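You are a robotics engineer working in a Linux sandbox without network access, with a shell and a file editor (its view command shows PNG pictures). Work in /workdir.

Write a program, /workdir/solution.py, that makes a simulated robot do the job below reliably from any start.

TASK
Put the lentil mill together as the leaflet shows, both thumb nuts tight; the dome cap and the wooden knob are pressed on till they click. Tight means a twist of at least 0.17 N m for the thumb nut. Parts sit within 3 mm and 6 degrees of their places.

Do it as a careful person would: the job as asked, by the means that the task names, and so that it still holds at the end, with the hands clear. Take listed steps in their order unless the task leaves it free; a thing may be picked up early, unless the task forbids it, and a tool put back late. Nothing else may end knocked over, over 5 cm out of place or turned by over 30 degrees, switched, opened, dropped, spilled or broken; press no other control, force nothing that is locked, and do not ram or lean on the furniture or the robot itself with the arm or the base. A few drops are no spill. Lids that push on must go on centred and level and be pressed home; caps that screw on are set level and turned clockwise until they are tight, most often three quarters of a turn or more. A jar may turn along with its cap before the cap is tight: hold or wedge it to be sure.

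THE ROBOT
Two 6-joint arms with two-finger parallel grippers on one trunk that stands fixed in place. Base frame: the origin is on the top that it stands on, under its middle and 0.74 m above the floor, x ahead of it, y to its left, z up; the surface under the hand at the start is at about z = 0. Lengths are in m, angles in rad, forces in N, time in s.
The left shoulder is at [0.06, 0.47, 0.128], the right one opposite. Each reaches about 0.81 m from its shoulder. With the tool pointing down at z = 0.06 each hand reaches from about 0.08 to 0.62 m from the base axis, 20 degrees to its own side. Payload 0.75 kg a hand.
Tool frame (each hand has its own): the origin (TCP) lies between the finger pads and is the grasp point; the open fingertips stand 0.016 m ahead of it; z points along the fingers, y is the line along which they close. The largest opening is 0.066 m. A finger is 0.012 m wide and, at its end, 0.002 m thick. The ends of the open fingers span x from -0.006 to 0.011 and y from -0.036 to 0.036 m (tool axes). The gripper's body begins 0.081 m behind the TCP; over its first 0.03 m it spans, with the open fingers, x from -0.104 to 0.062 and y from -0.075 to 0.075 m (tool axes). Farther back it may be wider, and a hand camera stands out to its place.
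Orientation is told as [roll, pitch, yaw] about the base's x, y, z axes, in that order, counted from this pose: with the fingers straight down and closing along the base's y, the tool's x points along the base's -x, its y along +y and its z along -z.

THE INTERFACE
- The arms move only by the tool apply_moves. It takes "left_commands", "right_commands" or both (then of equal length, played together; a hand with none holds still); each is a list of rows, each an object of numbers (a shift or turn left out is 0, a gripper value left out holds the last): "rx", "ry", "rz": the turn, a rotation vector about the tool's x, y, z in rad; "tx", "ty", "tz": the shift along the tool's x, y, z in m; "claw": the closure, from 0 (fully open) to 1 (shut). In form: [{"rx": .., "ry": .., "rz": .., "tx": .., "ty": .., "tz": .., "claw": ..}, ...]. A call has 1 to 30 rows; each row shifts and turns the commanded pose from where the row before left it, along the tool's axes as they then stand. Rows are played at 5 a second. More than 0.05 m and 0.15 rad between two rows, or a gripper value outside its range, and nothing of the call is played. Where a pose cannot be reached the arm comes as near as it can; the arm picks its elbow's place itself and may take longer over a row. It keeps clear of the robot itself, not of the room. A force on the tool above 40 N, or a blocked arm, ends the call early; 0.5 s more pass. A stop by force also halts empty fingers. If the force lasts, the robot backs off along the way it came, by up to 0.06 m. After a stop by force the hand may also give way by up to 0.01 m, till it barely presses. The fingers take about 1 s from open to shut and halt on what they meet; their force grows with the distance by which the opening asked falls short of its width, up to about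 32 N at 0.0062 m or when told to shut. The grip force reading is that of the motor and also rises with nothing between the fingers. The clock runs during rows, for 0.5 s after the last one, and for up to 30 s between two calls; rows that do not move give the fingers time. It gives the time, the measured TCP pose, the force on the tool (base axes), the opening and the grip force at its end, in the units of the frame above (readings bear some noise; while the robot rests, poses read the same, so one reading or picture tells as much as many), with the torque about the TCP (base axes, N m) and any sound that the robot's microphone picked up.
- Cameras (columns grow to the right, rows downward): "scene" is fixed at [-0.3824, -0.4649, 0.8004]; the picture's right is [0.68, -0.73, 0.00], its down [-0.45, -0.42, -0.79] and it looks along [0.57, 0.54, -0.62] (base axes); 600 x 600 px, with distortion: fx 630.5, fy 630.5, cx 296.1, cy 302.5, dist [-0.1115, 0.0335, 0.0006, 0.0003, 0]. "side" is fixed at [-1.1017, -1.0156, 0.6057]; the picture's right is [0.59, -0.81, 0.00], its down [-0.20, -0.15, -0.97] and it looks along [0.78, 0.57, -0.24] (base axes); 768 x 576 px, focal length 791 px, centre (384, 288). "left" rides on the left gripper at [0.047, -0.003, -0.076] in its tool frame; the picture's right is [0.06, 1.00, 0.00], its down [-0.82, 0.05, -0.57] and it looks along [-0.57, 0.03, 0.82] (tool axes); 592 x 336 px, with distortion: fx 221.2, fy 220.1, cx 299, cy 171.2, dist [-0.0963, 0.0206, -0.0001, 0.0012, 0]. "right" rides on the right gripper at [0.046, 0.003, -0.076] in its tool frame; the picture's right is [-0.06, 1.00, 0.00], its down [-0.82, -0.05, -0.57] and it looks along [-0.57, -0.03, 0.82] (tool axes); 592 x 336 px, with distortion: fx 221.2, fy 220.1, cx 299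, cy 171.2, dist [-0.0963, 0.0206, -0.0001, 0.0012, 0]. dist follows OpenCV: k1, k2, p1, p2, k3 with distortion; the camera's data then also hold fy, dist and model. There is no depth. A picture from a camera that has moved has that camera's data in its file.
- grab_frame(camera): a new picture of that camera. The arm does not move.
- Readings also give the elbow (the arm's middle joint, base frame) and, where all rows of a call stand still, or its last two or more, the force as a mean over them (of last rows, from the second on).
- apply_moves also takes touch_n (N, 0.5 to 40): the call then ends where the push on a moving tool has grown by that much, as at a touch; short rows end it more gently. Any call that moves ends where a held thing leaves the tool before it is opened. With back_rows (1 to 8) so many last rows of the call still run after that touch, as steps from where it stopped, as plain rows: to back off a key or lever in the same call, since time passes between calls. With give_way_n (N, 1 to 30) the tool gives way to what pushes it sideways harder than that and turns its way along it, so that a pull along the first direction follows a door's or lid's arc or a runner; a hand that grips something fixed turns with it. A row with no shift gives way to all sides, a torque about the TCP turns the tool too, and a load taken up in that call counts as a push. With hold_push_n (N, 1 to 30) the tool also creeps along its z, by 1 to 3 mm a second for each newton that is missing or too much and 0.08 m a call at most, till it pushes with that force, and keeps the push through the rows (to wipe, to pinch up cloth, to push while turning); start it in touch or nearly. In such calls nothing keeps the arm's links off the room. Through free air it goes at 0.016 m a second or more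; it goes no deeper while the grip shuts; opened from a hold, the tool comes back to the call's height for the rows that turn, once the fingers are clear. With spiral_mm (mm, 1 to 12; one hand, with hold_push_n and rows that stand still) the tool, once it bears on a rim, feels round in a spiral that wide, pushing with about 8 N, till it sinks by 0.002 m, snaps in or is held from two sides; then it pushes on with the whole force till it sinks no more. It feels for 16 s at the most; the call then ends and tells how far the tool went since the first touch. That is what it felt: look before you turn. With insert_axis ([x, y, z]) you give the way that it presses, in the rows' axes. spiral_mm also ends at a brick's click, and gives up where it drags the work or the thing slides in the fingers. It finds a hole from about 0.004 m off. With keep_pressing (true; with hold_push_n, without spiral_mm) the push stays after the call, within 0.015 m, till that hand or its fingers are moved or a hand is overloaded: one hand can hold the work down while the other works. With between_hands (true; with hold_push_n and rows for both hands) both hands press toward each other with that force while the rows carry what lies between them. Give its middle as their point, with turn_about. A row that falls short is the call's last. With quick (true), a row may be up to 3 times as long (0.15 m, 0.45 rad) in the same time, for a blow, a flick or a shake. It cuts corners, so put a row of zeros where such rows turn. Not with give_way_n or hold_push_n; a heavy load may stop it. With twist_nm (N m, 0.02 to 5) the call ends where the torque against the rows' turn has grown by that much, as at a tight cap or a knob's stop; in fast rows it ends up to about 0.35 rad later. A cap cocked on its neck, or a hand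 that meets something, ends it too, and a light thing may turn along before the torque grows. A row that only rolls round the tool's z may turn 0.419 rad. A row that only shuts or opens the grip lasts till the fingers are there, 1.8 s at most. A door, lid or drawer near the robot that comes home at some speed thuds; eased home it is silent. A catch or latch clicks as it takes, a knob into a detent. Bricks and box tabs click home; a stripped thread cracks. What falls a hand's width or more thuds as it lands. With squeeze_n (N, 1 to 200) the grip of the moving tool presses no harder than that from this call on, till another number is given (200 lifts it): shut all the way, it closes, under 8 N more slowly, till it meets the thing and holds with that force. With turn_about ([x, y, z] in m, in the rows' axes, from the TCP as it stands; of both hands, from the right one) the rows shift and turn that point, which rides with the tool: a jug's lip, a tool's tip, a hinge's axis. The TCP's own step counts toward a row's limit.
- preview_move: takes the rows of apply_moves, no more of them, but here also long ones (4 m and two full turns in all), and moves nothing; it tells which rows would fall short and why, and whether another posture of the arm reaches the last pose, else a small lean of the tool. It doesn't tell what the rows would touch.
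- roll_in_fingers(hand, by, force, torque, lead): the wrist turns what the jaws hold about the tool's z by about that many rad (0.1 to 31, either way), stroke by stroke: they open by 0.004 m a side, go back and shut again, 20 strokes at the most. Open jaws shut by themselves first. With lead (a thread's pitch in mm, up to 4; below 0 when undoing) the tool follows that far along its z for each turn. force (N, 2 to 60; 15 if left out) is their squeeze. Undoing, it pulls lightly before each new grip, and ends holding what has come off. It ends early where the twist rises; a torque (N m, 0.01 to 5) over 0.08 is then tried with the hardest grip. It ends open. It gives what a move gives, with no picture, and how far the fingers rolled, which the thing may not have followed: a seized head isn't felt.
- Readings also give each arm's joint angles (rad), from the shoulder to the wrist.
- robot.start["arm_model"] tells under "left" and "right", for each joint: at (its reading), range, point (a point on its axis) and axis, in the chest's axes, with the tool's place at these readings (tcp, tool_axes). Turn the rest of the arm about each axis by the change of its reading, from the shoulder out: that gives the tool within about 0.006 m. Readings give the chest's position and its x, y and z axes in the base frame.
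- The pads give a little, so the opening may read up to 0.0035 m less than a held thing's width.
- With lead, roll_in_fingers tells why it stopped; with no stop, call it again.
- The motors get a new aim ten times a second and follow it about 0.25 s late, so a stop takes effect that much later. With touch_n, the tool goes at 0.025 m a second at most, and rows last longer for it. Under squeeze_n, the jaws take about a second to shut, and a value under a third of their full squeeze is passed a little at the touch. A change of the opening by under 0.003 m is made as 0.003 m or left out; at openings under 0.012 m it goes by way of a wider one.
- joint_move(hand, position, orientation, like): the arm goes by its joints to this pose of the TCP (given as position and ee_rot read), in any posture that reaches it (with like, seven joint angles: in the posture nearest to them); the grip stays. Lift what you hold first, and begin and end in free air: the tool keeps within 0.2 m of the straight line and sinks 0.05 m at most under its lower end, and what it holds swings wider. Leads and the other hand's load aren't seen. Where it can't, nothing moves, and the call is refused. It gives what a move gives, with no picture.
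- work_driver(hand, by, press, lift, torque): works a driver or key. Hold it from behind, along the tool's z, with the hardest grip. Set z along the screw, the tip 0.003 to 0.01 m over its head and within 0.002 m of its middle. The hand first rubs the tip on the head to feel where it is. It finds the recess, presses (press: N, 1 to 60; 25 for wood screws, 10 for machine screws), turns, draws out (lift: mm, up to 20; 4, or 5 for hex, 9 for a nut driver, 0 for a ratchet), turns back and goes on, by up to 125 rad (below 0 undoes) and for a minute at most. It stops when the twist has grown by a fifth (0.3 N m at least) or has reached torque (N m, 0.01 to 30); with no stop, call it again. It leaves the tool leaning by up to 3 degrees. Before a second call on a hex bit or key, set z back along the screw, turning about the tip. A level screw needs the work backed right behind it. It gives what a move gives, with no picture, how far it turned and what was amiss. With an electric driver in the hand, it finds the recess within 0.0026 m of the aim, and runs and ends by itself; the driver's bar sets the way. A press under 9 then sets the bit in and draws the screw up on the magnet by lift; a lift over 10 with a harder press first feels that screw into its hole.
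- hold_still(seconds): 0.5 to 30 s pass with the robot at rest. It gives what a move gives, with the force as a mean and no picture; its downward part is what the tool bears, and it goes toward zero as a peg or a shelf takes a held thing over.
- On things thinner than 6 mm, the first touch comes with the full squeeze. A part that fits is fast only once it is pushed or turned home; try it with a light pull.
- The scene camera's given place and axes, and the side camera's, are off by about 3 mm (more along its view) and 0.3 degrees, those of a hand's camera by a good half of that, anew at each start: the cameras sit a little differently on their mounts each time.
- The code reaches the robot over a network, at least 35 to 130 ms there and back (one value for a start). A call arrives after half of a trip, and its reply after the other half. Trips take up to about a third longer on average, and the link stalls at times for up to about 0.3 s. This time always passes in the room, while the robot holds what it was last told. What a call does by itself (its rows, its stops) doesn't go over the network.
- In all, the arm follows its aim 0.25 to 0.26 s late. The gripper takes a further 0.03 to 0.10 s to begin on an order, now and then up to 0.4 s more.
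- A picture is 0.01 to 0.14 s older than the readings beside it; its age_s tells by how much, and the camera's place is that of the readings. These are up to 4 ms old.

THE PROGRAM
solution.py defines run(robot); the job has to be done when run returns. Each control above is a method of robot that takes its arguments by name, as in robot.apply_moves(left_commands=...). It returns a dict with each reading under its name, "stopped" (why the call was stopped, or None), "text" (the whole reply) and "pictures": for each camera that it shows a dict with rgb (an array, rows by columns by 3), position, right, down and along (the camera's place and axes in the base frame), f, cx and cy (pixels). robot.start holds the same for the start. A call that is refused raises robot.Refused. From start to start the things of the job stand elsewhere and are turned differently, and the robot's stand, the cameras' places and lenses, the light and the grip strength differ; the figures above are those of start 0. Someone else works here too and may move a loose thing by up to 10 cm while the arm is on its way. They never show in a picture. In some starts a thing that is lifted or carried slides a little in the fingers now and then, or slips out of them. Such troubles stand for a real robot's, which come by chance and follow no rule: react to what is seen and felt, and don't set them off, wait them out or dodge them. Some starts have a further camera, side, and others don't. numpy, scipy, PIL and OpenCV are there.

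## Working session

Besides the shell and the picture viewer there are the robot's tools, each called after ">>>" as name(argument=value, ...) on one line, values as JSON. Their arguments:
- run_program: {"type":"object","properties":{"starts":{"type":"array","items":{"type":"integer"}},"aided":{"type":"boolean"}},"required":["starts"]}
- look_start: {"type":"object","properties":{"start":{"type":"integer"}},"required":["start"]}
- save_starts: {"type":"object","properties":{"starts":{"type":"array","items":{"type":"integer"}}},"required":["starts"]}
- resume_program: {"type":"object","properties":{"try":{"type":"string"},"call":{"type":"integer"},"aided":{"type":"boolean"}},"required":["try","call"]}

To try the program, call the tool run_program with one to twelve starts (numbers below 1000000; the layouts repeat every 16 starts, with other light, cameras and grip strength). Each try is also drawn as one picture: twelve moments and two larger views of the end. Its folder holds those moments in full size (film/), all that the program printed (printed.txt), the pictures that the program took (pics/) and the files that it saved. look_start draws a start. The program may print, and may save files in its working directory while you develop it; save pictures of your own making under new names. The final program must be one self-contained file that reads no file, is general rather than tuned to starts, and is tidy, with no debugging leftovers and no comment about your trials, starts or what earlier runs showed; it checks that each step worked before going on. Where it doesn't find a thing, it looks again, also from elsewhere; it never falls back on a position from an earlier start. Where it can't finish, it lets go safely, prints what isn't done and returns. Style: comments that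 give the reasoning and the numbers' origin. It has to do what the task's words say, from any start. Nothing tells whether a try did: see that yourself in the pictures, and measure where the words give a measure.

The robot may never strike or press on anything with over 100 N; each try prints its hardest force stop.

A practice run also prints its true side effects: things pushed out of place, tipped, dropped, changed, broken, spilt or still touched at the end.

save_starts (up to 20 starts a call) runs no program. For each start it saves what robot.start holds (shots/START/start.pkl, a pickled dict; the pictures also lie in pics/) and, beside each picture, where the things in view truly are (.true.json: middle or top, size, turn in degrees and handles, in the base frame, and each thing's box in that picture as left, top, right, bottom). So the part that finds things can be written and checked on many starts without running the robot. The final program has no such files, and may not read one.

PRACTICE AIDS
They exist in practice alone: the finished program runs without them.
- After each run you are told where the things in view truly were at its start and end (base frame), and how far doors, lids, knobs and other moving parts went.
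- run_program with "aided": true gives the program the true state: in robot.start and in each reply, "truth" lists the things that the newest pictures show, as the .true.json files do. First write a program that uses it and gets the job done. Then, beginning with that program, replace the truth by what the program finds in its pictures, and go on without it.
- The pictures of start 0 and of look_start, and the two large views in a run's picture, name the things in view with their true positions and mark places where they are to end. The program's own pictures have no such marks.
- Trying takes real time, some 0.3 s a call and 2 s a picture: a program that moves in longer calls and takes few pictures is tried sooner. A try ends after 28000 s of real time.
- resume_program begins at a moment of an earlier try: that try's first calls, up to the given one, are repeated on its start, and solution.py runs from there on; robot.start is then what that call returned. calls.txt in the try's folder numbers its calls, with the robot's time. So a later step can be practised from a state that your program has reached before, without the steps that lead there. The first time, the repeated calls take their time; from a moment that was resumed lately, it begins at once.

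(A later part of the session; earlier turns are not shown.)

```bash
cd /workdir && cat src/j_job.py
```

```text
# ----------------------------------------------------------------------------
# Fitting a part
# ----------------------------------------------------------------------------

# The point of a part that meets its counterpart first (mm above its origin).
MOUTHS = {SPINDLE: -12, HOPPER: 26.2}
NUT_PITCH, NUT_TURNS = 0.001, 6   # from the thread's start to the seat
HOME_GAP = 0.0025   # a part that has come as near as this to its seat drops onto it when let go
JAMMED = 0.08   # rad; a part that sticks at such a slant has to come off again
TIGHT = 0.17   # N m
WELL_TIGHT = 0.28   # the twist aimed at: the wrist's friction, which is taken off the reading, varies by 0.05 N m
WRIST_END = 2.95   # rad; its range ends at 3.14
CRANK_PLAY = 0.15   # rad; a crank that has swung by less is set right by the hand that presses its knob


def clicked(sounds):
    return any(word in sounds for word in ('snap', 'click'))


class Fitting(Handling):
    """Bringing each part to its seat."""

    crank_seen = True   # the crank has not been touched since its heading was last known

    def mill_in(self, shot):
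        """The mill's pose as this shot has it: what is seen beside it is then free of the arm's errors."""
        mill = Sight(shot, MILL, inverse(shot.pose) @ self.rig.mill, belief(shot, 0.0005, 0.002),
                     others=self.screens(shot, MILL))
        log_sight('aim', None, mill, shot, gap(mill.place, self.rig.mill) * 1e3)  # DEV
        return mill.place if mill.score > 0.35 else self.rig.mill

    def take_aim(self, arm):
        """Looks at the held part and the mill together; gives the part's place."""
        shot, seat = arm.look(), arm.held.seat
        self.sight_held(shot, arm)
        base = self.mill_in(shot)
        if arm.held.kind is not KNOB:
            return base @ seat
        sight = self.sight_crank(shot, base, turns=self.swing() + np.arange(-0.5, 0.5, 0.05))
        self.part(CRANK).place = sight.place if sight else self.part(CRANK).place
        if not sight or abs(self.swing()) > 2 * CRANK_PLAY:
            self.crank_seen = False
            raise Trouble('the crank is not where the knob belongs')
        pin = apply(sight.place, PIN_TOP)
        return frame(pin - WAYS_IN[KNOB][0] * MM * UP, (base @ seat)[:3, :3])

    def height(self, arm, place):
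        """How far the held part is above its place."""
        return (arm.pose @ arm.grip)[2, 3] - place[2, 3]

    def wiggle(self, arm, place, below, twist):
        """Feels for the way in till the held part has sunk to below; a keyed part is also tried turned by twist."""
        for attempt, turned in enumerate((0, twist, -twist)):
            level = self.height(arm, place)
            if level < below:
                return True
            if attempt:
                over = lifted(place, level + 0.002) @ frame(yaw=turned) @ inverse(arm.grip)
                arm.glide(lifted(arm.pose, 0.002), speed=0.02)
                arm.glide(over, speed=0.02)
                arm.dip(self.height(arm, place) - level + 0.002)
            if self.height(arm, place) > below:
                arm.feel(6, 4 + attempt)
            log('   wiggle', attempt, gap(arm.pose @ arm.grip, place) * 1e3, arm.force)  # DEV
        return self.height(arm, place) < below

    def lower(self, arm):
        """Brings the held part over its seat and into its first close fit; gives its place."""
        kind = arm.held.kind
        over, gates = WAYS_IN[kind]
        self.travel(arm, lifted(self.rig.mill @ arm.held.seat, over * MM + 0.012) @ inverse(arm.grip))
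        place = self.take_aim(arm)
        # The last look and the fine setting are made in free air, just over the first thing it could touch.
        free = {CONE: 86, HOPPER: 39.8, COLLAR: 30, CRANK: 19.7, RING: 10}.get(kind, gates[0]) * MM + 0.003
        arm.glide(lifted(place, free) @ inverse(arm.grip), rest=2)
        place = self.take_aim(arm)
        mouth = apply(arm.grip, (0, 0, MOUTHS.get(kind, 0) * MM))
        arm.poise(lifted(place, gates[0] * MM) @ inverse(arm.grip), mouth, free - gates[0] * MM, 0.7 * MM)
        log('   over', gap(arm.pose @ arm.grip, place) * 1e3)  # DEV
        arm.dip(self.height(arm, place) - gates[0] * MM + 0.005)
        log('   dipped', gap(arm.pose @ arm.grip, place) * 1e3, arm.force, sound(arm))  # DEV
        return place

    def release(self, arm, place, state='fitted'):
        part = arm.held
        self.let_go(arm, state, 0.018 if part.kind is CRANK else 0.008)   # a touch would set the crank turning
        part.place = place

    def sink(self, arm, place, level):
        arm.glide(lifted(place, level) @ inverse(arm.grip), speed=0.025,
                  start=lifted(place, self.height(arm, place)) @ inverse(arm.grip))
        log('   sunk', level * 1e3, gap(arm.pose @ arm.grip, place) * 1e3, arm.force, sound(arm))  # DEV

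    def slide_down(self, arm, place):
        """Takes a part that only rests on its seat through its close fits."""
        kind = arm.held.kind
        twist = {CONE: 0.08, HOPPER: 0.02, CRANK: 0.06, RING: 0.05}.get(kind, 0.0)
        for number, gate in enumerate(np.array(WAYS_IN[kind][1]) * MM):
            if number and self.height(arm, place) > gate - 0.002:
                self.sink(arm, place, gate - 0.005)
            if not self.wiggle(arm, place, gate - 0.002, twist):
                if number:
                    # It is threaded on and can't fall off; let go, it levels itself and may slide on.
                    self.release(arm, lifted(place, gate), 'perched')
                raise Trouble('the %s does not go on' % kind.name)
        level = self.height(arm, place)
        if level > 0.001:
            self.sink(arm, place, -0.003)
        elif level < -0.002:
            arm.dip(level + 0.001)   # pushed past its seat, it has tilted in the fingers and would spring back
        self.sight_held(arm.look(), arm)
        off = gap(arm.pose @ arm.grip, place)
        if off[2] > HOME_GAP:
            if np.hypot(*off[3:5]) < JAMMED:
                self.release(arm, lifted(place, off[2]), 'perched')
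            raise Trouble('the %s does not go all the way down' % kind.name)
        self.release(arm, place)

    # ---- the drawer

    def slide_in(self, arm):
        """The drawer's back end is set on the plinth's ledge and slid in as far as the fingers can follow."""
        part = arm.held
        self.travel(arm, self.drawer_pose(arm, self.rig.mill @ part.seat, (-0.095, 0, 0.02)))
        place = self.take_aim(arm)
        arm.glide(self.drawer_pose(arm, place, (-0.0915, 0, 0.007)), speed=0.03, rest=2)
        place = self.take_aim(arm)
        arm.poise(self.drawer_pose(arm, place, (-0.0915, 0, 0.001)), apply(arm.grip, (0.087, 0, 0)), 0.006, 1.0 * MM)
        arm.dip(arm.pose[2, 3] - self.drawer_pose(arm, place, (-0.0915, 0, 0.0005))[2, 3])
        log('   on ledge', gap(arm.pose @ arm.grip, place) * 1e3, arm.force)  # DEV
        reached = self.feed(arm, place, -0.041, (0.0006, 0.0))
        if reached < -0.055:
            arm.glide(self.drawer_pose(arm, place, (-0.1, 0, 0.002)), speed=0.03)
            raise Trouble('the drawer does not go in')
        self.let_go(arm, 'perched', play=0.01)
        part.place = place @ frame((reached, 0, 0))

    def sight_drawer(self, part):
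        """Looks at the drawer in its opening, from over its knob; gives how far it is from home (below 0)."""
        arm, place = self.left, self.rig.mill @ part.seat
        out = min(0.0, (inverse(place) @ part.place)[0, 3])
        self.travel(arm, place @ frame((out - 0.019, 0, 0.063), HAND_DOWN), DRAWER_KNOB.jaws)
        shot = arm.look()
        place, edge = self.mill_in(shot) @ part.seat, frame((-0.0095, 0, 0))
        # From 41 mm out it tips over the plinth's edge, till its back end has used up the opening's 2.3 mm of play.
        guesses = [place @ edge @ frame(R=turn((0, -tilt, 0))) @ inverse(edge) @ frame((x, 0, 0))
                   for x in np.arange(-0.076, 0.001, 0.002) for tilt in (0, 0.0023 / (0.0965 + x) * (x < -0.037))]
        info, others = belief(shot, (0.001, 0.001, 0.0004), (0.004, 0.004, 0.01)), self.screens(shot, part)
        sight = max((Sight(shot, DRAWER_FRONT, inverse(shot.pose) @ guess, info, others=others, reaches=(3, 2))
                     for guess in guesses), key=Sight.evidence)
        log_sight('loose', part, sight, shot)  # DEV
        if sight.score < 0.35:
            part.lose()
            raise Trouble('the drawer is not in its opening')
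        part.place = sight.place
        return (inverse(place) @ sight.place)[0, 3]

    def push_drawer(self, part):
        """One look at the drawer in its opening; unless it is home, it is taken by its knob and slid on."""
        arm, place = self.left, self.rig.mill @ part.seat
        self.make_way(arm)
        out = self.sight_drawer(part)
        log('   home', out * 1e3)  # DEV
        if out > -0.002:   # the sight is good to 0.7 mm
            part.state, part.place = 'fitted', place
            return
        # The hand leans back as far as the arm allows: upright, the fingers would meet the mill's front.
        for lean in (-0.3, -0.2, -0.1):
            grip = grip_pose(DRAWER_KNOB, 0.0, lean)
            if arm.rough(part.place @ grip, 0.02) is not None:
                break
        arm.glide(lifted(part.place @ grip, 0.03), rest=0)
        self.close_on(arm, part, part.place, DRAWER_KNOB, grip)
        try:
            self.feed(arm, place, 0.0, (0.0, 0.001))
        finally:
            arm.relax()
            arm.fingers(0.027)
            arm.held, part.state, part.place = None, 'perched', arm.pose @ arm.grip
            arm.glide(nudge(arm.pose, np.r_[-0.008 * place[:3, 0] + 0.04 * UP, 0, 0, 0]))

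    def drawer_pose(self, arm, place, offset):
        """The tool's pose for the drawer at offset from its place.

        The opening is only 2 mm higher than the drawer. So it goes in with its back end 3 mm low, which
        then surely lies on the ledge (it turns in the fingers as need be), and is levelled once inside.
        """
        pivot = frame(DRAWER.hold.point)
        pitch = np.interp(offset[0], (-0.08, -0.055), (0.045, 0.005))
        return place @ frame(offset) @ pivot @ frame(R=turn((0, pitch, 0))) @ inverse(arm.grip @ pivot)

    def feed(self, arm, place, end, lead):
        """Slides the held drawer on toward end, step by step, steering it along; gives how far it came.

        Its front is kept 1.2 mm high: else its back end would rise against the spindle's bearing, or its
        front plate meet the plinth. lead (y, z) makes up for the arm's straying as it sets off.
        """
        track = np.array([0, 0, 0.0012])
        steer, sideways = track + (0, *lead), [0.0018, -0.0018, 0.0032, -0.0032, 0.0]

        def where():
            return apply(inverse(place) @ arm.pose @ arm.grip, DRAWER.hold.point) - DRAWER.hold.point

        def slide(x):
            arm.glide(self.drawer_pose(arm, place, steer + (x, 0, 0)), speed=0.025,
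                      start=self.drawer_pose(arm, place, steer + (where()[0], 0, 0)))

        while True:
            before = where()[0]
            last = end - before < 0.016
            slide(end + (0.007 if end == 0 else 0.003) if last else before + 0.013)
            at = where()
            log('   fed', at * 1e3, steer * 1e3, arm.force)  # DEV
            stuck, inside = last or at[0] - before < 0.005, at[0] > -0.085
            if stuck and (at[0] > end - 0.004 or not sideways):
                return at[0]
            if inside:
                track[1:] = 0, max(track[2], 0.0012) + 0.0007 * stuck
            else:
                # It has met a side of the opening. Raised now, its back end would meet the top as well.
                track[1:] = sideways[0], min(track[2], at[2]) - 0.0003
            if stuck:
                slide(at[0] - 0.006)
                sideways.pop(0)
            steer[1:] += np.array([0.6 if inside else 0.9, 0.6]) * (track - at)[1:]
            steer = steer.clip(track - 0.003, track + 0.003)

    # ---- the thumb nuts

    def regrip(self, arm, place, level):
        """Lets go of the nut, turns the hand back above it, and grips it again on the stud's axis.

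        Gives the twist that the empty wrist's own friction reads as.
        """
        arm.relax()   # else a finger would stay on the nut, and draw it off if its thread has not yet taken
        arm.fingers(NUT_ON_STUD.width + 0.008)
        arm.dip(-0.011, 0.03)
        arm.anchor()
        arm.roll(-WRIST_END * arm.chain.senses[5])
        friction = -arm.twist
        tool = lifted(frame(place[:3, 3]) @ grip_pose(NUT_ON_STUD, yaw_of(arm.pose @ frame(R=HAND_DOWN)), 0.0), level)
        arm.poise(tool, (0, 0, 0.012), 0.011, 1.2 * MM)
        arm.dip(arm.pose[2, 3] - tool[2, 3], 0.03)
        log('   regrip', friction, arm.miss(tool, (0, 0, 0.012)) * 1e3, gap(tool, arm.pose)[3:] * 1e3)  # DEV
        arm.fingers(0.0)
        if not NUT_ON_STUD.fits(arm.opening):
            raise Trouble('the nut is not in the fingers')
        arm.grip = inverse(arm.pose) @ lifted(place, level)
        return friction

    def run_down(self, arm, free):
        """One stroke of the wrist: quick for the free rad that are sure to be left, then slow. Tells if it was stopped."""
        clockwise = arm.chain.senses[5]
        for end, step in ((min(WRIST_END, arm.q[5] * clockwise + free), 0.4), (WRIST_END, 0.12)):
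            if end > arm.q[5] * clockwise + 0.05:
                arm.roll(end * clockwise, step, twist_nm=0.08)
                if arm.reply['stopped']:
                    return True
        return False

    def tighten(self, arm, friction):
        """Turns on in short, brisk steps, in which the pads slip least; gives the most twist that the nut took."""
        twists = [0.0]
        # A step adds 0.13 N m at most. Readings scatter by 0.04 N m, so two in a row count.
        while len(twists) < 7 and np.mean(twists[-2:]) < WELL_TIGHT and twists[-1] < WELL_TIGHT + 0.08:
            arm.roll(arm.aim_q[5] + 0.2 * arm.chain.senses[5], twist_nm=1.0)
            twists.append(arm.twist - friction)
            if arm.reply['stopped']:
                break
        log('   tighten', friction, ' '.join('%.2f' % t for t in twists), brief(arm))  # DEV
        return max(np.convolve(twists, (0.5, 0.5)).max(), max(twists) - 0.08)

    def screw_on(self, arm, place):
        """Turns the nut down in strokes of the wrist, and tightens it."""
        if not self.wiggle(arm, place, 0.009, 0.0):
            raise Trouble('the nut does not go onto its stud')
        part, frictions, twists, seated = arm.held, [], [], False
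        left = NUT_TURNS
        if part.on_stud:
            left = np.clip((part.place[2, 3] - place[2, 3] - 0.0015) / NUT_PITCH, 0, NUT_TURNS)
        part.on_stud = True
        try:
            for stroke in range(18):
                if stroke or left < NUT_TURNS or abs(arm.grip[0, 3]) > 0.002:
                    frictions.append(self.regrip(arm, place, max(0.0, left) * NUT_PITCH))
                start = arm.q[5]
                if seated:
                    twists.append(self.tighten(arm, np.median(frictions)))
                    # A weak grip slips short of WELL_TIGHT: then three strokes that each pass TIGHT will do.
                    if twists[-1] >= WELL_TIGHT or np.sum(np.array(twists) > TIGHT + 0.02) == 3:
                        break
                    seated = twists[-1] > 0.12
                else:
                    seated = self.run_down(arm, (left - 0.3) * 2 * np.pi)
                left -= abs(arm.q[5] - start) / (2 * np.pi)
                log('   rolled', left, arm.twist, arm.force, arm.opening * 1e3, seated)  # DEV
            else:
                raise Trouble('the nut does not get tight')
        finally:
            self.release(arm, place, 'perched')
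        part.state = 'fitted'

    # ---- the crank, which turns freely with the spindle

    def swing(self):
        """How far the crank is turned from its place."""
        crank = self.part(CRANK)
        return yaw_of(inverse(self.rig.mill @ crank.seat) @ crank.place)

    def sight_crank(self, shot, mill, model=CAPPED_CRANK, turns=np.arange(-np.pi, np.pi, 0.05), bends=(0.0,)):
        """Fits the crank at one of turns, bent down by one of bends; None if it isn't made out."""
        crank = self.part(CRANK)
        guesses = [mill @ crank.seat @ frame(yaw=t) @ CRANK_SAG @ frame(R=turn((0, bend, 0)))
                   for t in turns for bend in bends]
        # The spindle has a millimetre of play.
        sight = seek(shot, model, guesses, belief(shot, (0.001, 0.001, 0.0007), (0.01, 0.01, 0.1)), 3,
                     self.screens(shot, crank, self.part(CAP), *self.those('perched')), 10, rank=Sight.evidence)
        log_sight('crank', crank, sight, shot, sight and gap(sight.place, mill @ crank.seat @ CRANK_SAG) * 1e3)  # DEV
        return sight if sight and sight.score > 0.45 and sight.count > 100 else None

    def survey_crank(self):
        """Looks down on the crank, from one side after another, and sees whether the knob is still on it."""
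        crank, knob = self.part(CRANK), self.part(KNOB)
        for yaw in (0.0, -1.5, -0.7, 0.7):
            shot = self.view(self.left, (self.rig.mill @ crank.seat)[:3, 3], yaw, 0.0, 0.16)
            bare = shot and self.sight_crank(shot, self.rig.mill)
            knobbed = shot and knob.state == 'perched' and self.sight_crank(shot, self.rig.mill, KNOBBED_CRANK)
            if bare or knobbed:
                sight = max(filter(None, (bare, knobbed)), key=Sight.evidence)
                crank.place, self.crank_seen = sight.place, True
                if sight is knobbed:
                    knob.place = upright(crank.place @ frame(np.array([CRANK_LENGTH, 0, 13]) * MM))
                elif knob.state == 'perched':
                    knob.lose()
                return
        raise Trouble('the crank is not made out')

    def turn_crank(self):
        """Takes the crank by its bar and turns it back toward its place, by 1 rad at most."""
        arm, crank, swing = self.left, self.part(CRANK), self.swing()
        stops = [self.rig.mill @ crank.seat @ frame(yaw=swing - t) for t in np.linspace(0, np.clip(swing, -1, 1), 6)]
        planner = Planner(self, crank)
        plan = planner.carry(arm, stops[0], grips_for(CRANK, CRANK.holds[:1]), stops[-1:], planner.on_mill)
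        if plan is NO_PLAN:
            raise Trouble('no grip suits the crank where it is')
        self.travel(arm, lifted(stops[0] @ plan.grip, headroom(CRANK, stops[0], plan.grip)), plan.hold.jaws)
        self.crank_seen = False
        try:
            arm.arrive(stops[0] @ plan.grip, 0.005 * UP)
            arm.fingers(0.0, squeeze=10)
            for start, stop in zip(stops, stops[1:]):
                arm.glide(stop @ plan.grip, speed=0.02, start=start @ plan.grip, rest=0)
            arm.relax()
        finally:
            arm.fingers(plan.hold.jaws)
            self.rise_clear(arm)

    # ---- the cap and the knob

    def press_on(self, arm, place):
        """The cap slides on freely, and clicks under a push of some 10 N."""
        for push in (8, 14, 20, 26):
            arm.feel(push, 4)
            log('   pressed', push, gap(arm.pose @ arm.grip, place) * 1e3, arm.force, arm.heard)  # DEV
            if clicked(arm.heard):
                return self.release(arm, place)
        raise Trouble('the cap does not click')

    def set_knob(self, arm, place):
        """Only slides the knob onto its pin: pushed from above, the crank would prise the cap off."""
        self.sink(arm, place, 0.0015)
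        # Were it on top of the pin, it would have bent the crank down.
        sight = self.sight_crank(arm.look(), self.rig.mill, turns=self.swing() + np.linspace(-0.3, 0.3, 13),
                                 bends=np.linspace(0, 0.2, 5))
        self.crank_seen = False
        log('   knob on', self.height(arm, place) * 1e3, sight and (apply(sight.place, PIN_TOP)[2] - (arm.pose @ arm.grip)[2, 3]) * 1e3)  # DEV
        if not sight or (arm.pose @ arm.grip)[2, 3] > apply(sight.place, PIN_TOP)[2] - 0.006:
            raise Trouble('the knob does not go onto its pin')
        self.release(arm, place, 'perched')

    def pinch_knob(self, knob):
        """The right hand, held level, presses the knob home: one finger on it, one under the crank."""
        arm = self.right
        self.make_way(arm)
        stack = KNOB_HEIGHT + 0.0115   # from the crank's underside to the knob's top
        middle = (KNOB_HEIGHT - stack / 2) * UP
        ahead = unit((knob.place[:3, 3] - arm.chain.shoulder) * (1, 1, 0))
        R = np.array([np.cross(UP, ahead), UP, ahead]).T

        def tool(back, up=0.0):
            return frame(knob.place[:3, 3] + middle - R @ (0.002, -up, 0.007 + back), R)

        def aim_from(back):
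            """Sights the knob, and gives the shift that would turn the crank to its place."""
            arm.glide(tool(back), speed=0.08, rest=2)
            shot = arm.look()
            self.sight_mill(shot)
            sight = seek(shot, KNOB.model, [knob.place], belief(shot, (0.004, 0.001, 0.003), 0.02), 10,
                         self.screens(shot, knob))
            log_sight('loose', knob, sight, shot, sight and gap(sight.place, knob.place) * 1e3)  # DEV
            if not sight or sight.score < 0.4:
                raise Trouble('the knob is not where it was')
            knob.place = upright(sight.place)
            return self.rig.mill[:3, 0] * (knob.seat - inverse(self.rig.mill) @ knob.place)[0, 3]

        high = arm.need(tool(0.06, 0.11))
        ready, home, self.crank_seen = self.cruising(arm, high), False, False
        self.travel(arm, ready, 0.056)
        arm.anchor(high)
        try:
            aim_from(0.055)
            for _ in range(4):
                swing = aim_from(0.025)
                if home and np.linalg.norm(swing) < 0.003:
                    knob.state = 'fitted'
                    return
                arm.arrive(tool(0.0), -0.006 * ahead)
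                arm.fingers(0.0)
                log('   pinched', arm.opening * 1e3, swing * 1e3, arm.heard)  # DEV
                # Short of its click the knob stands 1.5 mm higher; the pads give by 1 mm.
                home = clicked(self.left.heard + arm.heard) and abs(arm.opening - stack + 0.001) < 0.002
                if np.linalg.norm(swing) > 0.002:
                    arm.glide(nudge(arm.pose, np.r_[swing, 0, 0, 0]), speed=0.01)
                    knob.place = nudge(knob.place, np.r_[swing, 0, 0, 0])
                arm.relax()
                arm.fingers(0.056)
            raise Trouble('the knob does not click')
        finally:
            arm.glide(tool(0.055), width=0.056)
            arm.glide(tool(0.06, 0.11), speed=0.08)
            arm.anchor(ready)
```

```bash
cd /workdir && cat src/h_find.py
```

```text
# ----------------------------------------------------------------------------
# Finding the mill, the leaflet and the parts
# ----------------------------------------------------------------------------

# Views of the mill (yaw, pitch, distance, roll) that bend each joint of an arm in different ways.
MILL_VIEWS = {'left': ((-0.8, 0, 0.24), (0.4, 0, 0.2), (-0.4, -0.5, 0.24), (-1.0, -0.3, 0.24), (-2.2, -0.1, 0.2),
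                       (-2.9, 0, 0.18), (-1.4, 0, 0.2, 0.3), (-0.3, 0, 0.2, -0.3), (-1.0, 0.2, 0.18), (-0.6, 0, 0.17)),
              'right': ((1.1, -0.5, 0.27), (1.9, -0.5, 0.27, -0.3), (0.3, -0.4, 0.27, 0.4), (1.1, -0.7, 0.3),
                        (2.6, 0, 0.26, -0.5), (1.2, -0.25, 0.27), (0, -0.5, 0.35))}
SEARCH_SHOTS = 30      # some 12 cover the whole table
SURVEY_HEIGHT = 0.15   # the fingertips then pass 20 mm over the spindle, the tallest part


class Survey(Bench):

    def screens(self, shot, *sought):
        """What may hide the things sought (parts, or MILL) in a shot, with poses in the camera's frame."""
        things = [(part.kind.model, part.place) for part in self.those('perched', 'fitted') if part not in sought]
        things += [(arm.held.kind.model, arm.pose @ arm.grip) for arm in self.arms if arm.held not in (None, *sought)]
        things += [] if MILL in sought else [(MILL, self.rig.mill)]
        return [(model, inverse(shot.pose) @ place) for model, place in things]

    def room_shots(self):
        """Pictures of the whole table: from the fixed cameras, then from each hand."""
        for camera in ('scene', 'side'):
            if camera in self.robot.start['pictures']:
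                yield Shot(self.robot.grab_frame(camera=camera)['pictures'][camera])
        for arm in self.arms:
            inward = -np.sign(arm.chain.shoulder[1])
            arm.anchor(arm.need(frame((0.3, -0.2 * inward, 0.3), hand_axes(0.9 * inward))))
            yield arm.look()
            arm.anchor(arm.home)

    def find_furniture(self):
        """The mill and the leaflet: both stand ahead of the robot and face it, more or less."""
        mill = leaflet = None
        for shot in self.room_shots():
            keep(shot, 'room')  # DEV
            flat = belief(shot, (1, 1, 0.001), (0.001, 0.001, 0.2))
            if mill is None:
                guesses = [frame(at, yaw=yaw) for at in lattice((0.25, 0.45), (-0.1, 0.3), 0, 0.05)
                           for yaw in (-0.15, 0, 0.15)]
                sight = seek(shot, MILL, guesses, flat, 22, (), 8, WIDE)
                log('room mill', sight and (sight.score, sight.count, sight.place[:3, 3] * 1e3))  # DEV
                mill = upright(sight.place, 0.0) if sight and sight.score > 0.45 and sight.count > 200 else None
            if leaflet is None:
                guesses = [frame(at, yaw=yaw) for at in lattice((0.42, 0.62), (-0.15, 0.35), 0, 0.05)
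                           for yaw in np.linspace(-0.25, 0.25, 11)]
                sight = seek(shot, LEAFLET, guesses, flat, 22, (), 10, WIDE)
                log('room leaflet', sight and (sight.score, sight.count, sight.place[:3, 3] * 1e3))  # DEV
                leaflet = upright(sight.place, 0.0) if sight and sight.score > 0.5 and sight.count > 100 else None
            if mill is not None and leaflet is not None:
                break
        if mill is None:
            raise Trouble('the mill is not to be seen')
        self.rig.mill_guess, self.leaflet = mill, leaflet

    def sight_mill(self, shot, reach=15):
        if sum(side == shot.side for side, *_ in self.rig.sights) < 2:
            # An arm's first sights may be off by 6 degrees and 30 mm: try other rolls and distances, too.
            pose = inverse(shot.pose) @ self.rig.mill
            guesses = [shot.pose @ nudge(pose, np.r_[pose[:3, 3] * farther, 0, 0, roll])
                       for roll in np.linspace(-0.12, 0.12, 5) for farther in (-0.05, 0, 0.05)]
            reach = 45
        else:
            guesses = [self.rig.mill]
        sight = seek(shot, MILL, guesses, belief(shot, 0.02, 0.06), reach, self.screens(shot, MILL), 4, WIDE)
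        log_sight('mill', None, sight, shot, sight and gap(sight.place, self.rig.mill) * 1e3)  # DEV
        if sight and sight.score > 0.45 and sight.count > 200:
            self.rig.learn(sight)
            self.rig.place(shot)

    def look_from(self, arm, tool):
        """A shot with the hand at tool, or None if the way there is barred: there are other places to look from."""
        try:
            self.make_way(arm)
            self.travel(arm, tool, FULL_OPENING)
        except (Trouble, self.robot.Refused) as trouble:
            log('   no look', str(trouble))  # DEV
            print('A view is left out: %s' % trouble)
            return None
        return arm.look()

    def view(self, arm, target, yaw, pitch, distance, roll=0.0):
        """Looks at target from distance or a little farther, with the hand so turned; None if it can't get there."""
        R, mount = hand_axes(yaw, pitch, roll), self.rig.mounts[arm.side]
        for farther in (0, 0.025, 0.05):
            # The line of sight passes between the fingertips.
            tool = frame(target - R @ (unit((-0.27, 0, 0.96)) * (distance + farther) + mount[:3, 3]), R)
            high = tool[2, 3] > self.unseen_height() + 0.03
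            if high and self.strain(arm, tool, FULL_OPENING, self.clutter(), 0.0) < 2.5:
                return self.look_from(arm, tool)
        return None

    def calibrate(self, arm):
        shots = []
        for view in MILL_VIEWS[arm.side]:
            shot = self.view(arm, self.rig.mill[:3, 3] + DECK * MM * UP, *view)
            if shot is not None:
                self.sight_mill(shot)
                shots.append(shot)
        if sum(side == arm.side for side, *_ in self.rig.sights) < 3:
            raise Trouble('the %s hand does not make out the mill' % arm.side)
        return shots

    def refine_leaflet(self, shots):
        """From afar the leaflet's distance is unsure by 20 mm; the hands' shots show it from close by."""
        sights = [seek(shot, LEAFLET, [self.leaflet], belief(shot, (0.02, 0.01, 0.001), (0.002, 0.002, 0.03)), 16,
                       self.screens(shot), 1, WIDE) for shot in shots]
        steps = [gap(sight.place, self.leaflet) for sight in sights if sight and sight.score > 0.55 and sight.count > 50]
        log('leaflet', len(steps), np.array(steps).reshape(-1, 6)[:, 0] * 1e3)  # DEV
        if len(steps) > 2:
            self.leaflet = upright(nudge(self.leaflet, np.median(steps, axis=0)), 0.0)

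    def off_leaflet(self, points):
        """Which of points lie before or beside the leaflet, whose edges and drawings would pass for parts."""
        if self.leaflet is None:
            return np.ones(len(points), bool)
        x, y, _ = apply(inverse(self.leaflet), points).T
        return (x < -0.008) | (np.abs(y) > LEAFLET_SIZE[1] * MM + 0.005)

    def table(self):
        """Cells of the table where a part may lie."""
        cells = lattice((0.02, 0.58), self.rig.mill[1, 3] + np.array([-0.38, 0.46]), 0.01, 0.02)
        fixed = [apply(self.rig.mill, MILL_CLOUD), POST[POST[:, 2] < 0.05]]
        keep = cKDTree(np.vstack(fixed)[:, :2]).query(cells[:, :2])[0] > 0.012
        for arm in self.arms:
            keep &= np.hypot(*(cells - arm.chain.shoulder).T[:2]) > 0.12
        return cells[keep & self.off_leaflet(cells)]

    def sharpness(self, shot, camera, points):
        """Pixels per mm with which the camera of shot shows points of the table from the pose camera."""
        seen = apply(inverse(camera), points)
        distance = np.linalg.norm(seen, axis=1)
        back = inverse(self.rig.mill)
        clear = ~MILL_BOX.hides(apply(back, points), apply(back, camera[:3, 3]))
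        pixels = shot.project(seen)
        for margin in ((12, 12), (-12, 12), (0, -12)):
            clear &= shot.shows(pixels + margin)
        return shot.focal[0] * MM / distance * np.sqrt((camera[2, 3] - points[:, 2]) / distance) * clear

    def outlooks(self, cells):
        """The poses from which a hand can look down on the table, and how sharply each shows each cell."""
        poses = []
        for arm in self.arms:
            for at in lattice((0.08, 0.5), (-0.36, 0.6), SURVEY_HEIGHT, 0.06):
                for yaw in np.arange(8) * np.pi / 4:
                    tool = frame(at, hand_axes(yaw))
                    q = arm.rough(tool)
                    if q is not None and abs(q[5]) < 2.6:
                        poses.append((arm, tool, q, self.sharpness(arm.blank, tool @ self.rig.mount(arm.side), cells)))
        return poses

    def tour(self, weights_of, shots=()):
        """Yields shots of the table, each from where it shows most of what has not been seen well.

        weights_of tells for cells how likely the things sought lie there.
        """
        cells = self.table()
        weights, poses, last = weights_of(cells), self.outlooks(cells), self.left

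        def worth(sharpness):
            """The chance that a part is made out: none at 0.5 px per mm, most often at 0.9."""
            return np.interp(sharpness, (0.5, 0.9), (0, 0.85))

        for shot in shots:
            weights = weights * (1 - worth(self.sharpness(shot, shot.pose, cells)))
        while poses:
            clutter = self.clutter()
            gains = [weights @ worth(sharp) / (1 + 0.1 * np.abs(q - arm.q).max() + 0.4 * (arm is not last))
                     for arm, _, q, sharp in poses]
            for index in np.argsort(gains)[::-1]:
                arm, tool, q, sharp = poses[index]
                if self.strain(arm, tool, FULL_OPENING, clutter, 0.0) < 0.5:
                    break
            else:
                return
            del poses[index]
            shot = self.look_from(arm, tool)
            if shot is not None:
                weights, last = weights * (1 - worth(sharp)), arm
                log('   tour', arm.side, tool[:2, 3] * 1e3, gains[index], weights.sum())  # DEV
                yield shot


def rings(z, *radii):
    shape = Lathe([(radius, z) for radius in radii], pitch=1)
    return shape.points, shape.tangents


def level_edges(kind, z, middle):
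    """The edges of a part at height z, about the point middle on its x axis."""
    points, tangents = kind.model.edges(9 * UP)
    level = (np.abs(points[:, 2] - z * MM) < 0.2 * MM) & (np.hypot(*tangents.T[:2]) > 0.9)
    return points[level] - (middle * MM, 0, 0), tangents[level]


def half_turn(count):
    return np.arange(count) * np.pi / count


def standing(kind, yaws=(0.0,), middle=0.0, height=0.0):
    return [frame(height * MM * UP, yaw=yaw) @ frame((-middle * MM, 0, 0)) for yaw in yaws]


# The outline by which a part shows from above, the yaws at which to try it, and the poses that it may stand for.
Sign = namedtuple('Sign', 'kind outline yaws poses')
SIGNS = [Sign(DRAWER, level_edges(DRAWER, 31.8, 41), half_turn(36), standing(DRAWER, ALONG, 41)),
         Sign(CRANK, level_edges(CRANK, 11.5, 32), half_turn(36), standing(CRANK, ALONG, 32)),
         Sign(SPINDLE, rings(BLOCK_TOP, 27), [0], standing(SPINDLE, half_turn(4) / 2, height=BLOCK_TOP)),
         Sign(CONE, rings(20, 10.2, 5.6), [0], standing(CONE, half_turn(6) / 2)),
         Sign(RING, rings(19.9, 23.9, 18.9), [0], standing(RING, half_turn(12))),
         Sign(HOPPER, rings(36, 36.1, 33.9, 9.6, 5.4), [0], standing(HOPPER, half_turn(36))),
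         Sign(NUT, rings(15, 11.7, 3.1), [0], standing(NUT)),
         Sign(COLLAR, rings(9.8, 10.55, 5.15), [0], standing(COLLAR)),
         Sign(CAP, rings(7, 8.5), [0], standing(CAP)),
         Sign(KNOB, rings(21, 13.4), [0], standing(KNOB))]
LARGE = (DRAWER, SPINDLE, RING, HOPPER, CRANK)   # their details may pass for the small round parts


def shown_edges(kind, rest, eye):
    """The edge points and tangents that show from eye, of a part that lies at rest."""
    eye = apply(inverse(rest), eye)
    points, tangents = kind.model.edges(eye)
    keep = tangents.any(1) & ~kind.model.hides(points, eye)
    return apply(rest, points[keep]), tangents[keep] @ rest[:3, :3].T


def fallen_sign(kind, rest):
    """The sign of a part that lies at rest: all that shows of it from straight above."""
    points, tangents = shown_edges(kind, rest, 9 * UP)
    level = np.hypot(*tangents.T[:2]) > 0.5
    outline = points[level], unit(tangents[level] * (1, 1, 0))
    if abs(rest[2, 2]) > 0.99:
        return Sign(kind, outline, [0], [frame(yaw=yaw) @ rest for yaw in half_turn(12 if kind.fold else 1)])
    return Sign(kind, outline, 2 * half_turn(72 if kind in (SPINDLE, CRANK) else 18),
                [frame(yaw=yaw) @ rest for yaw in (0, np.pi)])


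FALLEN_SIGNS = [fallen_sign(sign.kind, rest) for sign in SIGNS for rest in sign.kind.rests[1:]]
# Dropped straight, the spindle stays standing on its journal.
FALLEN_SIGNS.append(Sign(SPINDLE, [edges[::2] for edges in shown_edges(SPINDLE, SPINDLE.rests[0], (-0.12, 0, 0.226))],
                         None, standing(SPINDLE, half_turn(4) / 2, height=12)))


def in_block(kind, place):
    return kind is SPINDLE and stands(place) and kind.foot(place) > 0.0025


def footprint(cloud):
    """Points that fill what a part covers of the table."""
    middle = cloud[:, :2].mean(0)
    return np.vstack([middle + share * (cloud[:, :2] - middle) for share in (1, 0.8, 0.6, 0.4, 0.2)])


def shows_hole(shot, pose):
    """Whether the middle of the cap's underside is darker than the face around it; on the dome it is brighter."""
    middle, face = (shot.sample(shot.project(apply(pose, rings(0, r)[0]))[None]).mean() for r in (1.2, 5.8))
    return middle < 0.9 * face


class Lead:
    """A place where a part of some kind may lie. Each shot that shows it votes: a weight, a score, a count of edges."""

    def __init__(self, kind, place, sign=None, spot=None, peak=0.0):
        self.kind, self.place, self.sign, self.spot, self.peak = kind, place, sign, spot, peak
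        self.votes = {}

    @property
    def middle(self):
        return apply(self.place, self.kind.cloud.mean(0))

    @property
    def weight(self):
        return sum(weight for weight, _, _ in self.votes.values())

    @property
    def score(self):
        return sum(weight * score for weight, score, _ in self.votes.values()) / (self.weight + 1e-9)

    @property
    def evidence(self):
        """A wrong rest may score as well as the right one, but it accounts for fewer edges."""
        return sum(weight * (score - 0.25) * count for weight, score, count in self.votes.values())

    def looks(self, targets):
        """How many of the close looks were at this place."""
        return sum(np.linalg.norm(target - self.middle) < 0.025 for target in targets)

    def outdone(self, leads):
        return self.sign and any(other.kind is self.kind and np.linalg.norm(other.middle - self.middle) < 0.015
                                 and other.evidence > self.evidence for other in leads)


class Finder(Survey):

    def put(self, part, place):
        part.place, part.state = place, 'loose'
        part.tumbled |= not stands(place)
        if in_block(part.kind, place):
            self.block = place

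    def sight_on_table(self, shot, kind, guesses, spread, reach):
        """Fits a part that lies on the table, within reach px of one of guesses."""
        model = SPINDLE_IN_BLOCK if in_block(kind, guesses[0]) else kind.model
        # How a fallen part lies is known only roughly, and the height of its origin changes with that.
        tilt, height = (0.004, 0.0012) if abs(guesses[0][2, 2]) > 0.99 else (0.04, 0.0015)
        sight = seek(shot.by_tint() if kind is CAP else shot, model, guesses,
                     belief(shot, (spread, spread, height), (tilt, tilt, 0.2)), reach, self.screens(shot), min(4, len(guesses)))
        if sight and kind is CAP and guesses[0][2, 2] < -0.9 and not shows_hole(shot, sight.pose):
            sight.score /= 2
        return sight

    def blockers(self):
        """Clouds of the things that hide the table."""
        clouds = [np.vstack([apply(self.rig.mill, MILL_CLOUD)] + [p.cloud for p in self.those('perched', 'fitted')]), POST]
        clouds += [arm.chain.shoulder * (1, 1, 0) + lattice((-0.1, 0.1), (-0.1, 0.1), (0, 0.07), 0.2) for arm in self.arms]
        if self.leaflet is not None:
            clouds.append(apply(self.leaflet, np.vstack([LEAFLET_CLOUD, LEAFLET_CLOUD * (1, 1, 0)])))
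        return clouds

    def collect(self, shot, leads, kinds, fallen, known):
        """Adds a lead for each outline of one of kinds that stands out in a shot; those in fallen may lie anyhow."""
        y = self.rig.mill[1, 3]
        area = (0.0, y - 0.43), (0.64, y + WALL_Y)
        views = [TopView(picture, area, self.blockers()) for picture in (shot, shot.by_tint())]
        # Wood grain scores up to 0.3 on a long outline, and 0.44 on a small ring.
        tries = [(sign, views[sign.kind is CAP], 0.32 if sign.kind in (DRAWER, CRANK) else 0.42) for sign in SIGNS
                 if sign.kind in kinds]
        for kind in fallen:
            # A fallen part's outline changes with the line of sight: it only stands out with the known parts blanked.
            view = TopView(shot.by_tint() if kind is CAP else shot, area, self.blockers() + known)
            tries += [(sign, view, 0.2) for sign in FALLEN_SIGNS if sign.kind is kind]
        for sign, view, least in tries:
            peaks = view.leaning_peaks(*sign.outline, 4) if sign.yaws is None else view.peaks(*sign.outline, sign.yaws, 3)
            for peak, *spot, yaw in peaks:
                spot = np.r_[spot, 0]
                rivals = [lead.peak for lead in leads if lead.sign is sign and np.linalg.norm(lead.spot - spot) < 0.006]
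                if peak > max([least] + rivals):
                    guesses = [frame(spot, yaw=yaw) @ pose for pose in sign.poses]
                    sight = self.sight_on_table(shot, sign.kind, guesses, 0.004, 4)
                    if sight and sight.score > 0.3 and self.off_leaflet(apply(sight.place, sign.kind.cloud)).mean() > 0.8:
                        leads.append(Lead(sign.kind, sign.kind.grounded(sight.place, guesses[0]), sign, spot, peak))

    def rate(self, lead, shots):
        """Lets the shots vote, each by its sharpness there and by the share of the part that it shows."""
        for shot in shots:
            if shot not in lead.votes:
                sharp = self.sharpness(shot, shot.pose, lead.middle[None] * (1, 1, 0.5))[0]
                sight = sharp > 0.55 and self.sight_on_table(shot, lead.kind, [lead.place], 0.004, 3)
                lead.votes[shot] = ((sharp - 0.5) * sight.share, sight.score, sight.count) if sight else (0.0, 0.0, 0)
                if sight and sight.score > 0.4 and lead.votes[shot] == max(lead.votes.values()):
                    lead.place = lead.kind.grounded(sight.place, lead.place)

    def choose(self, leads, parts, targets):
        """Gives each of parts the best lead of its kind that lies clear of better ones; returns those leads."""
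        chosen, taken = [], [np.ones((1, 2))]
        if self.block is not None and self.part(SPINDLE) not in parts:
            taken.append(footprint(apply(self.block, BLOCK_CLOUD)))
        for part in parts:
            part.state = 'missing'
        leads = [lead for lead in leads if lead.score > (0.4 if lead.kind in LARGE or lead.looks(targets) else 0.33)]
        for lead in sorted(leads, key=lambda lead: -lead.score - 0.3 * (lead.kind in LARGE)):
            part = next((part for part in parts if part.kind is lead.kind and part.state == 'missing'), None)
            cloud = apply(lead.place, lead.kind.cloud)
            overlap = np.mean(cKDTree(np.vstack(taken)).query(footprint(cloud))[0] < 0.002)
            if part and overlap < 0.2 and not lead.outdone(leads):
                self.put(part, lead.place)
                chosen.append(lead)
                taken.append(footprint(apply(self.block, BLOCK_CLOUD) if in_block(lead.kind, lead.place) else cloud))
        return chosen

    def close_look(self, target, earlier):
        """A shot of target from near, by whichever hand can get there, or None; each time from another side."""
        for pitch in (-0.4, 0.0):
            for arm in sorted(self.arms, key=lambda arm: np.linalg.norm(arm.chain.shoulder - target)):
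                x, y, _ = target - arm.chain.shoulder
                for yaw in np.arctan2(y, x) + 1.9 * earlier + np.array([0, 0.5, -0.5, 1.1, -1.1, 2.4, -2.4]):
                    shot = self.view(arm, target, yaw, pitch, 0.15)
                    if shot is not None:
                        return shot
        return None

    def search(self, shots):
        """Finds the missing parts, most likely near where they last were; also notes others that have moved."""
        parts, shots, targets = self.those('missing', 'loose'), list(shots), []
        kinds, known = {part.kind for part in parts}, [part.cloud for part in self.those('loose')]
        fallen = {part.kind for part in self.those('missing') if part.tumbled}
        lasts = [part.place[:2, 3] for part in self.those('missing') if part.place is not None]
        leads = [Lead(part.kind, part.place) for part in self.those('loose')]
        for lead in leads:
            lead.votes[None] = (0.4, 0.7, 0)   # as from one good shot
        for shot in shots:
            self.collect(shot, leads, kinds, fallen, known)

        def weights_of(cells):
            nearness = [np.exp(-(np.linalg.norm(cells[:, :2] - last, axis=1) / 0.09) ** 2) for last in lasts]
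            return sum(nearness, np.full(len(cells), 0.01))

        def doubtful(lead):
            needed = 2 if lead.sign and lead.kind in fallen else lead.score < 0.5 or lead.weight < 0.3
            return lead.looks(targets) < needed

        tour = self.tour(weights_of, tuple(shots))
        for _ in range(SEARCH_SHOTS):
            for lead in leads:
                self.rate(lead, shots)
            chosen = self.choose(leads, parts, targets)
            doubts = [lead for lead in chosen if doubtful(lead)]
            log('   search', len(shots), [p.kind.name for p in self.those('missing')], [(d.kind.name, int(d.score * 100), int(d.weight * 100), int(d.place[2, 2] * 100)) for d in doubts])  # DEV
            if len(chosen) < len(parts):
                shot = next(tour, None)
            elif doubts:
                shot = self.close_look(doubts[0].middle, doubts[0].looks(targets))
                targets.append(doubts[0].middle)
            else:
                log_found(chosen, shots)  # DEV
                return
            if shot is not None:
                keep(shot, 'tour')  # DEV
                shots.append(shot)
                self.collect(shot, leads, kinds, fallen, known)
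        for part in self.those('missing'):
            part.lose()
        if self.those('missing'):
            raise NotFound('the %s is not to be found' % self.those('missing')[0].kind.name)
```

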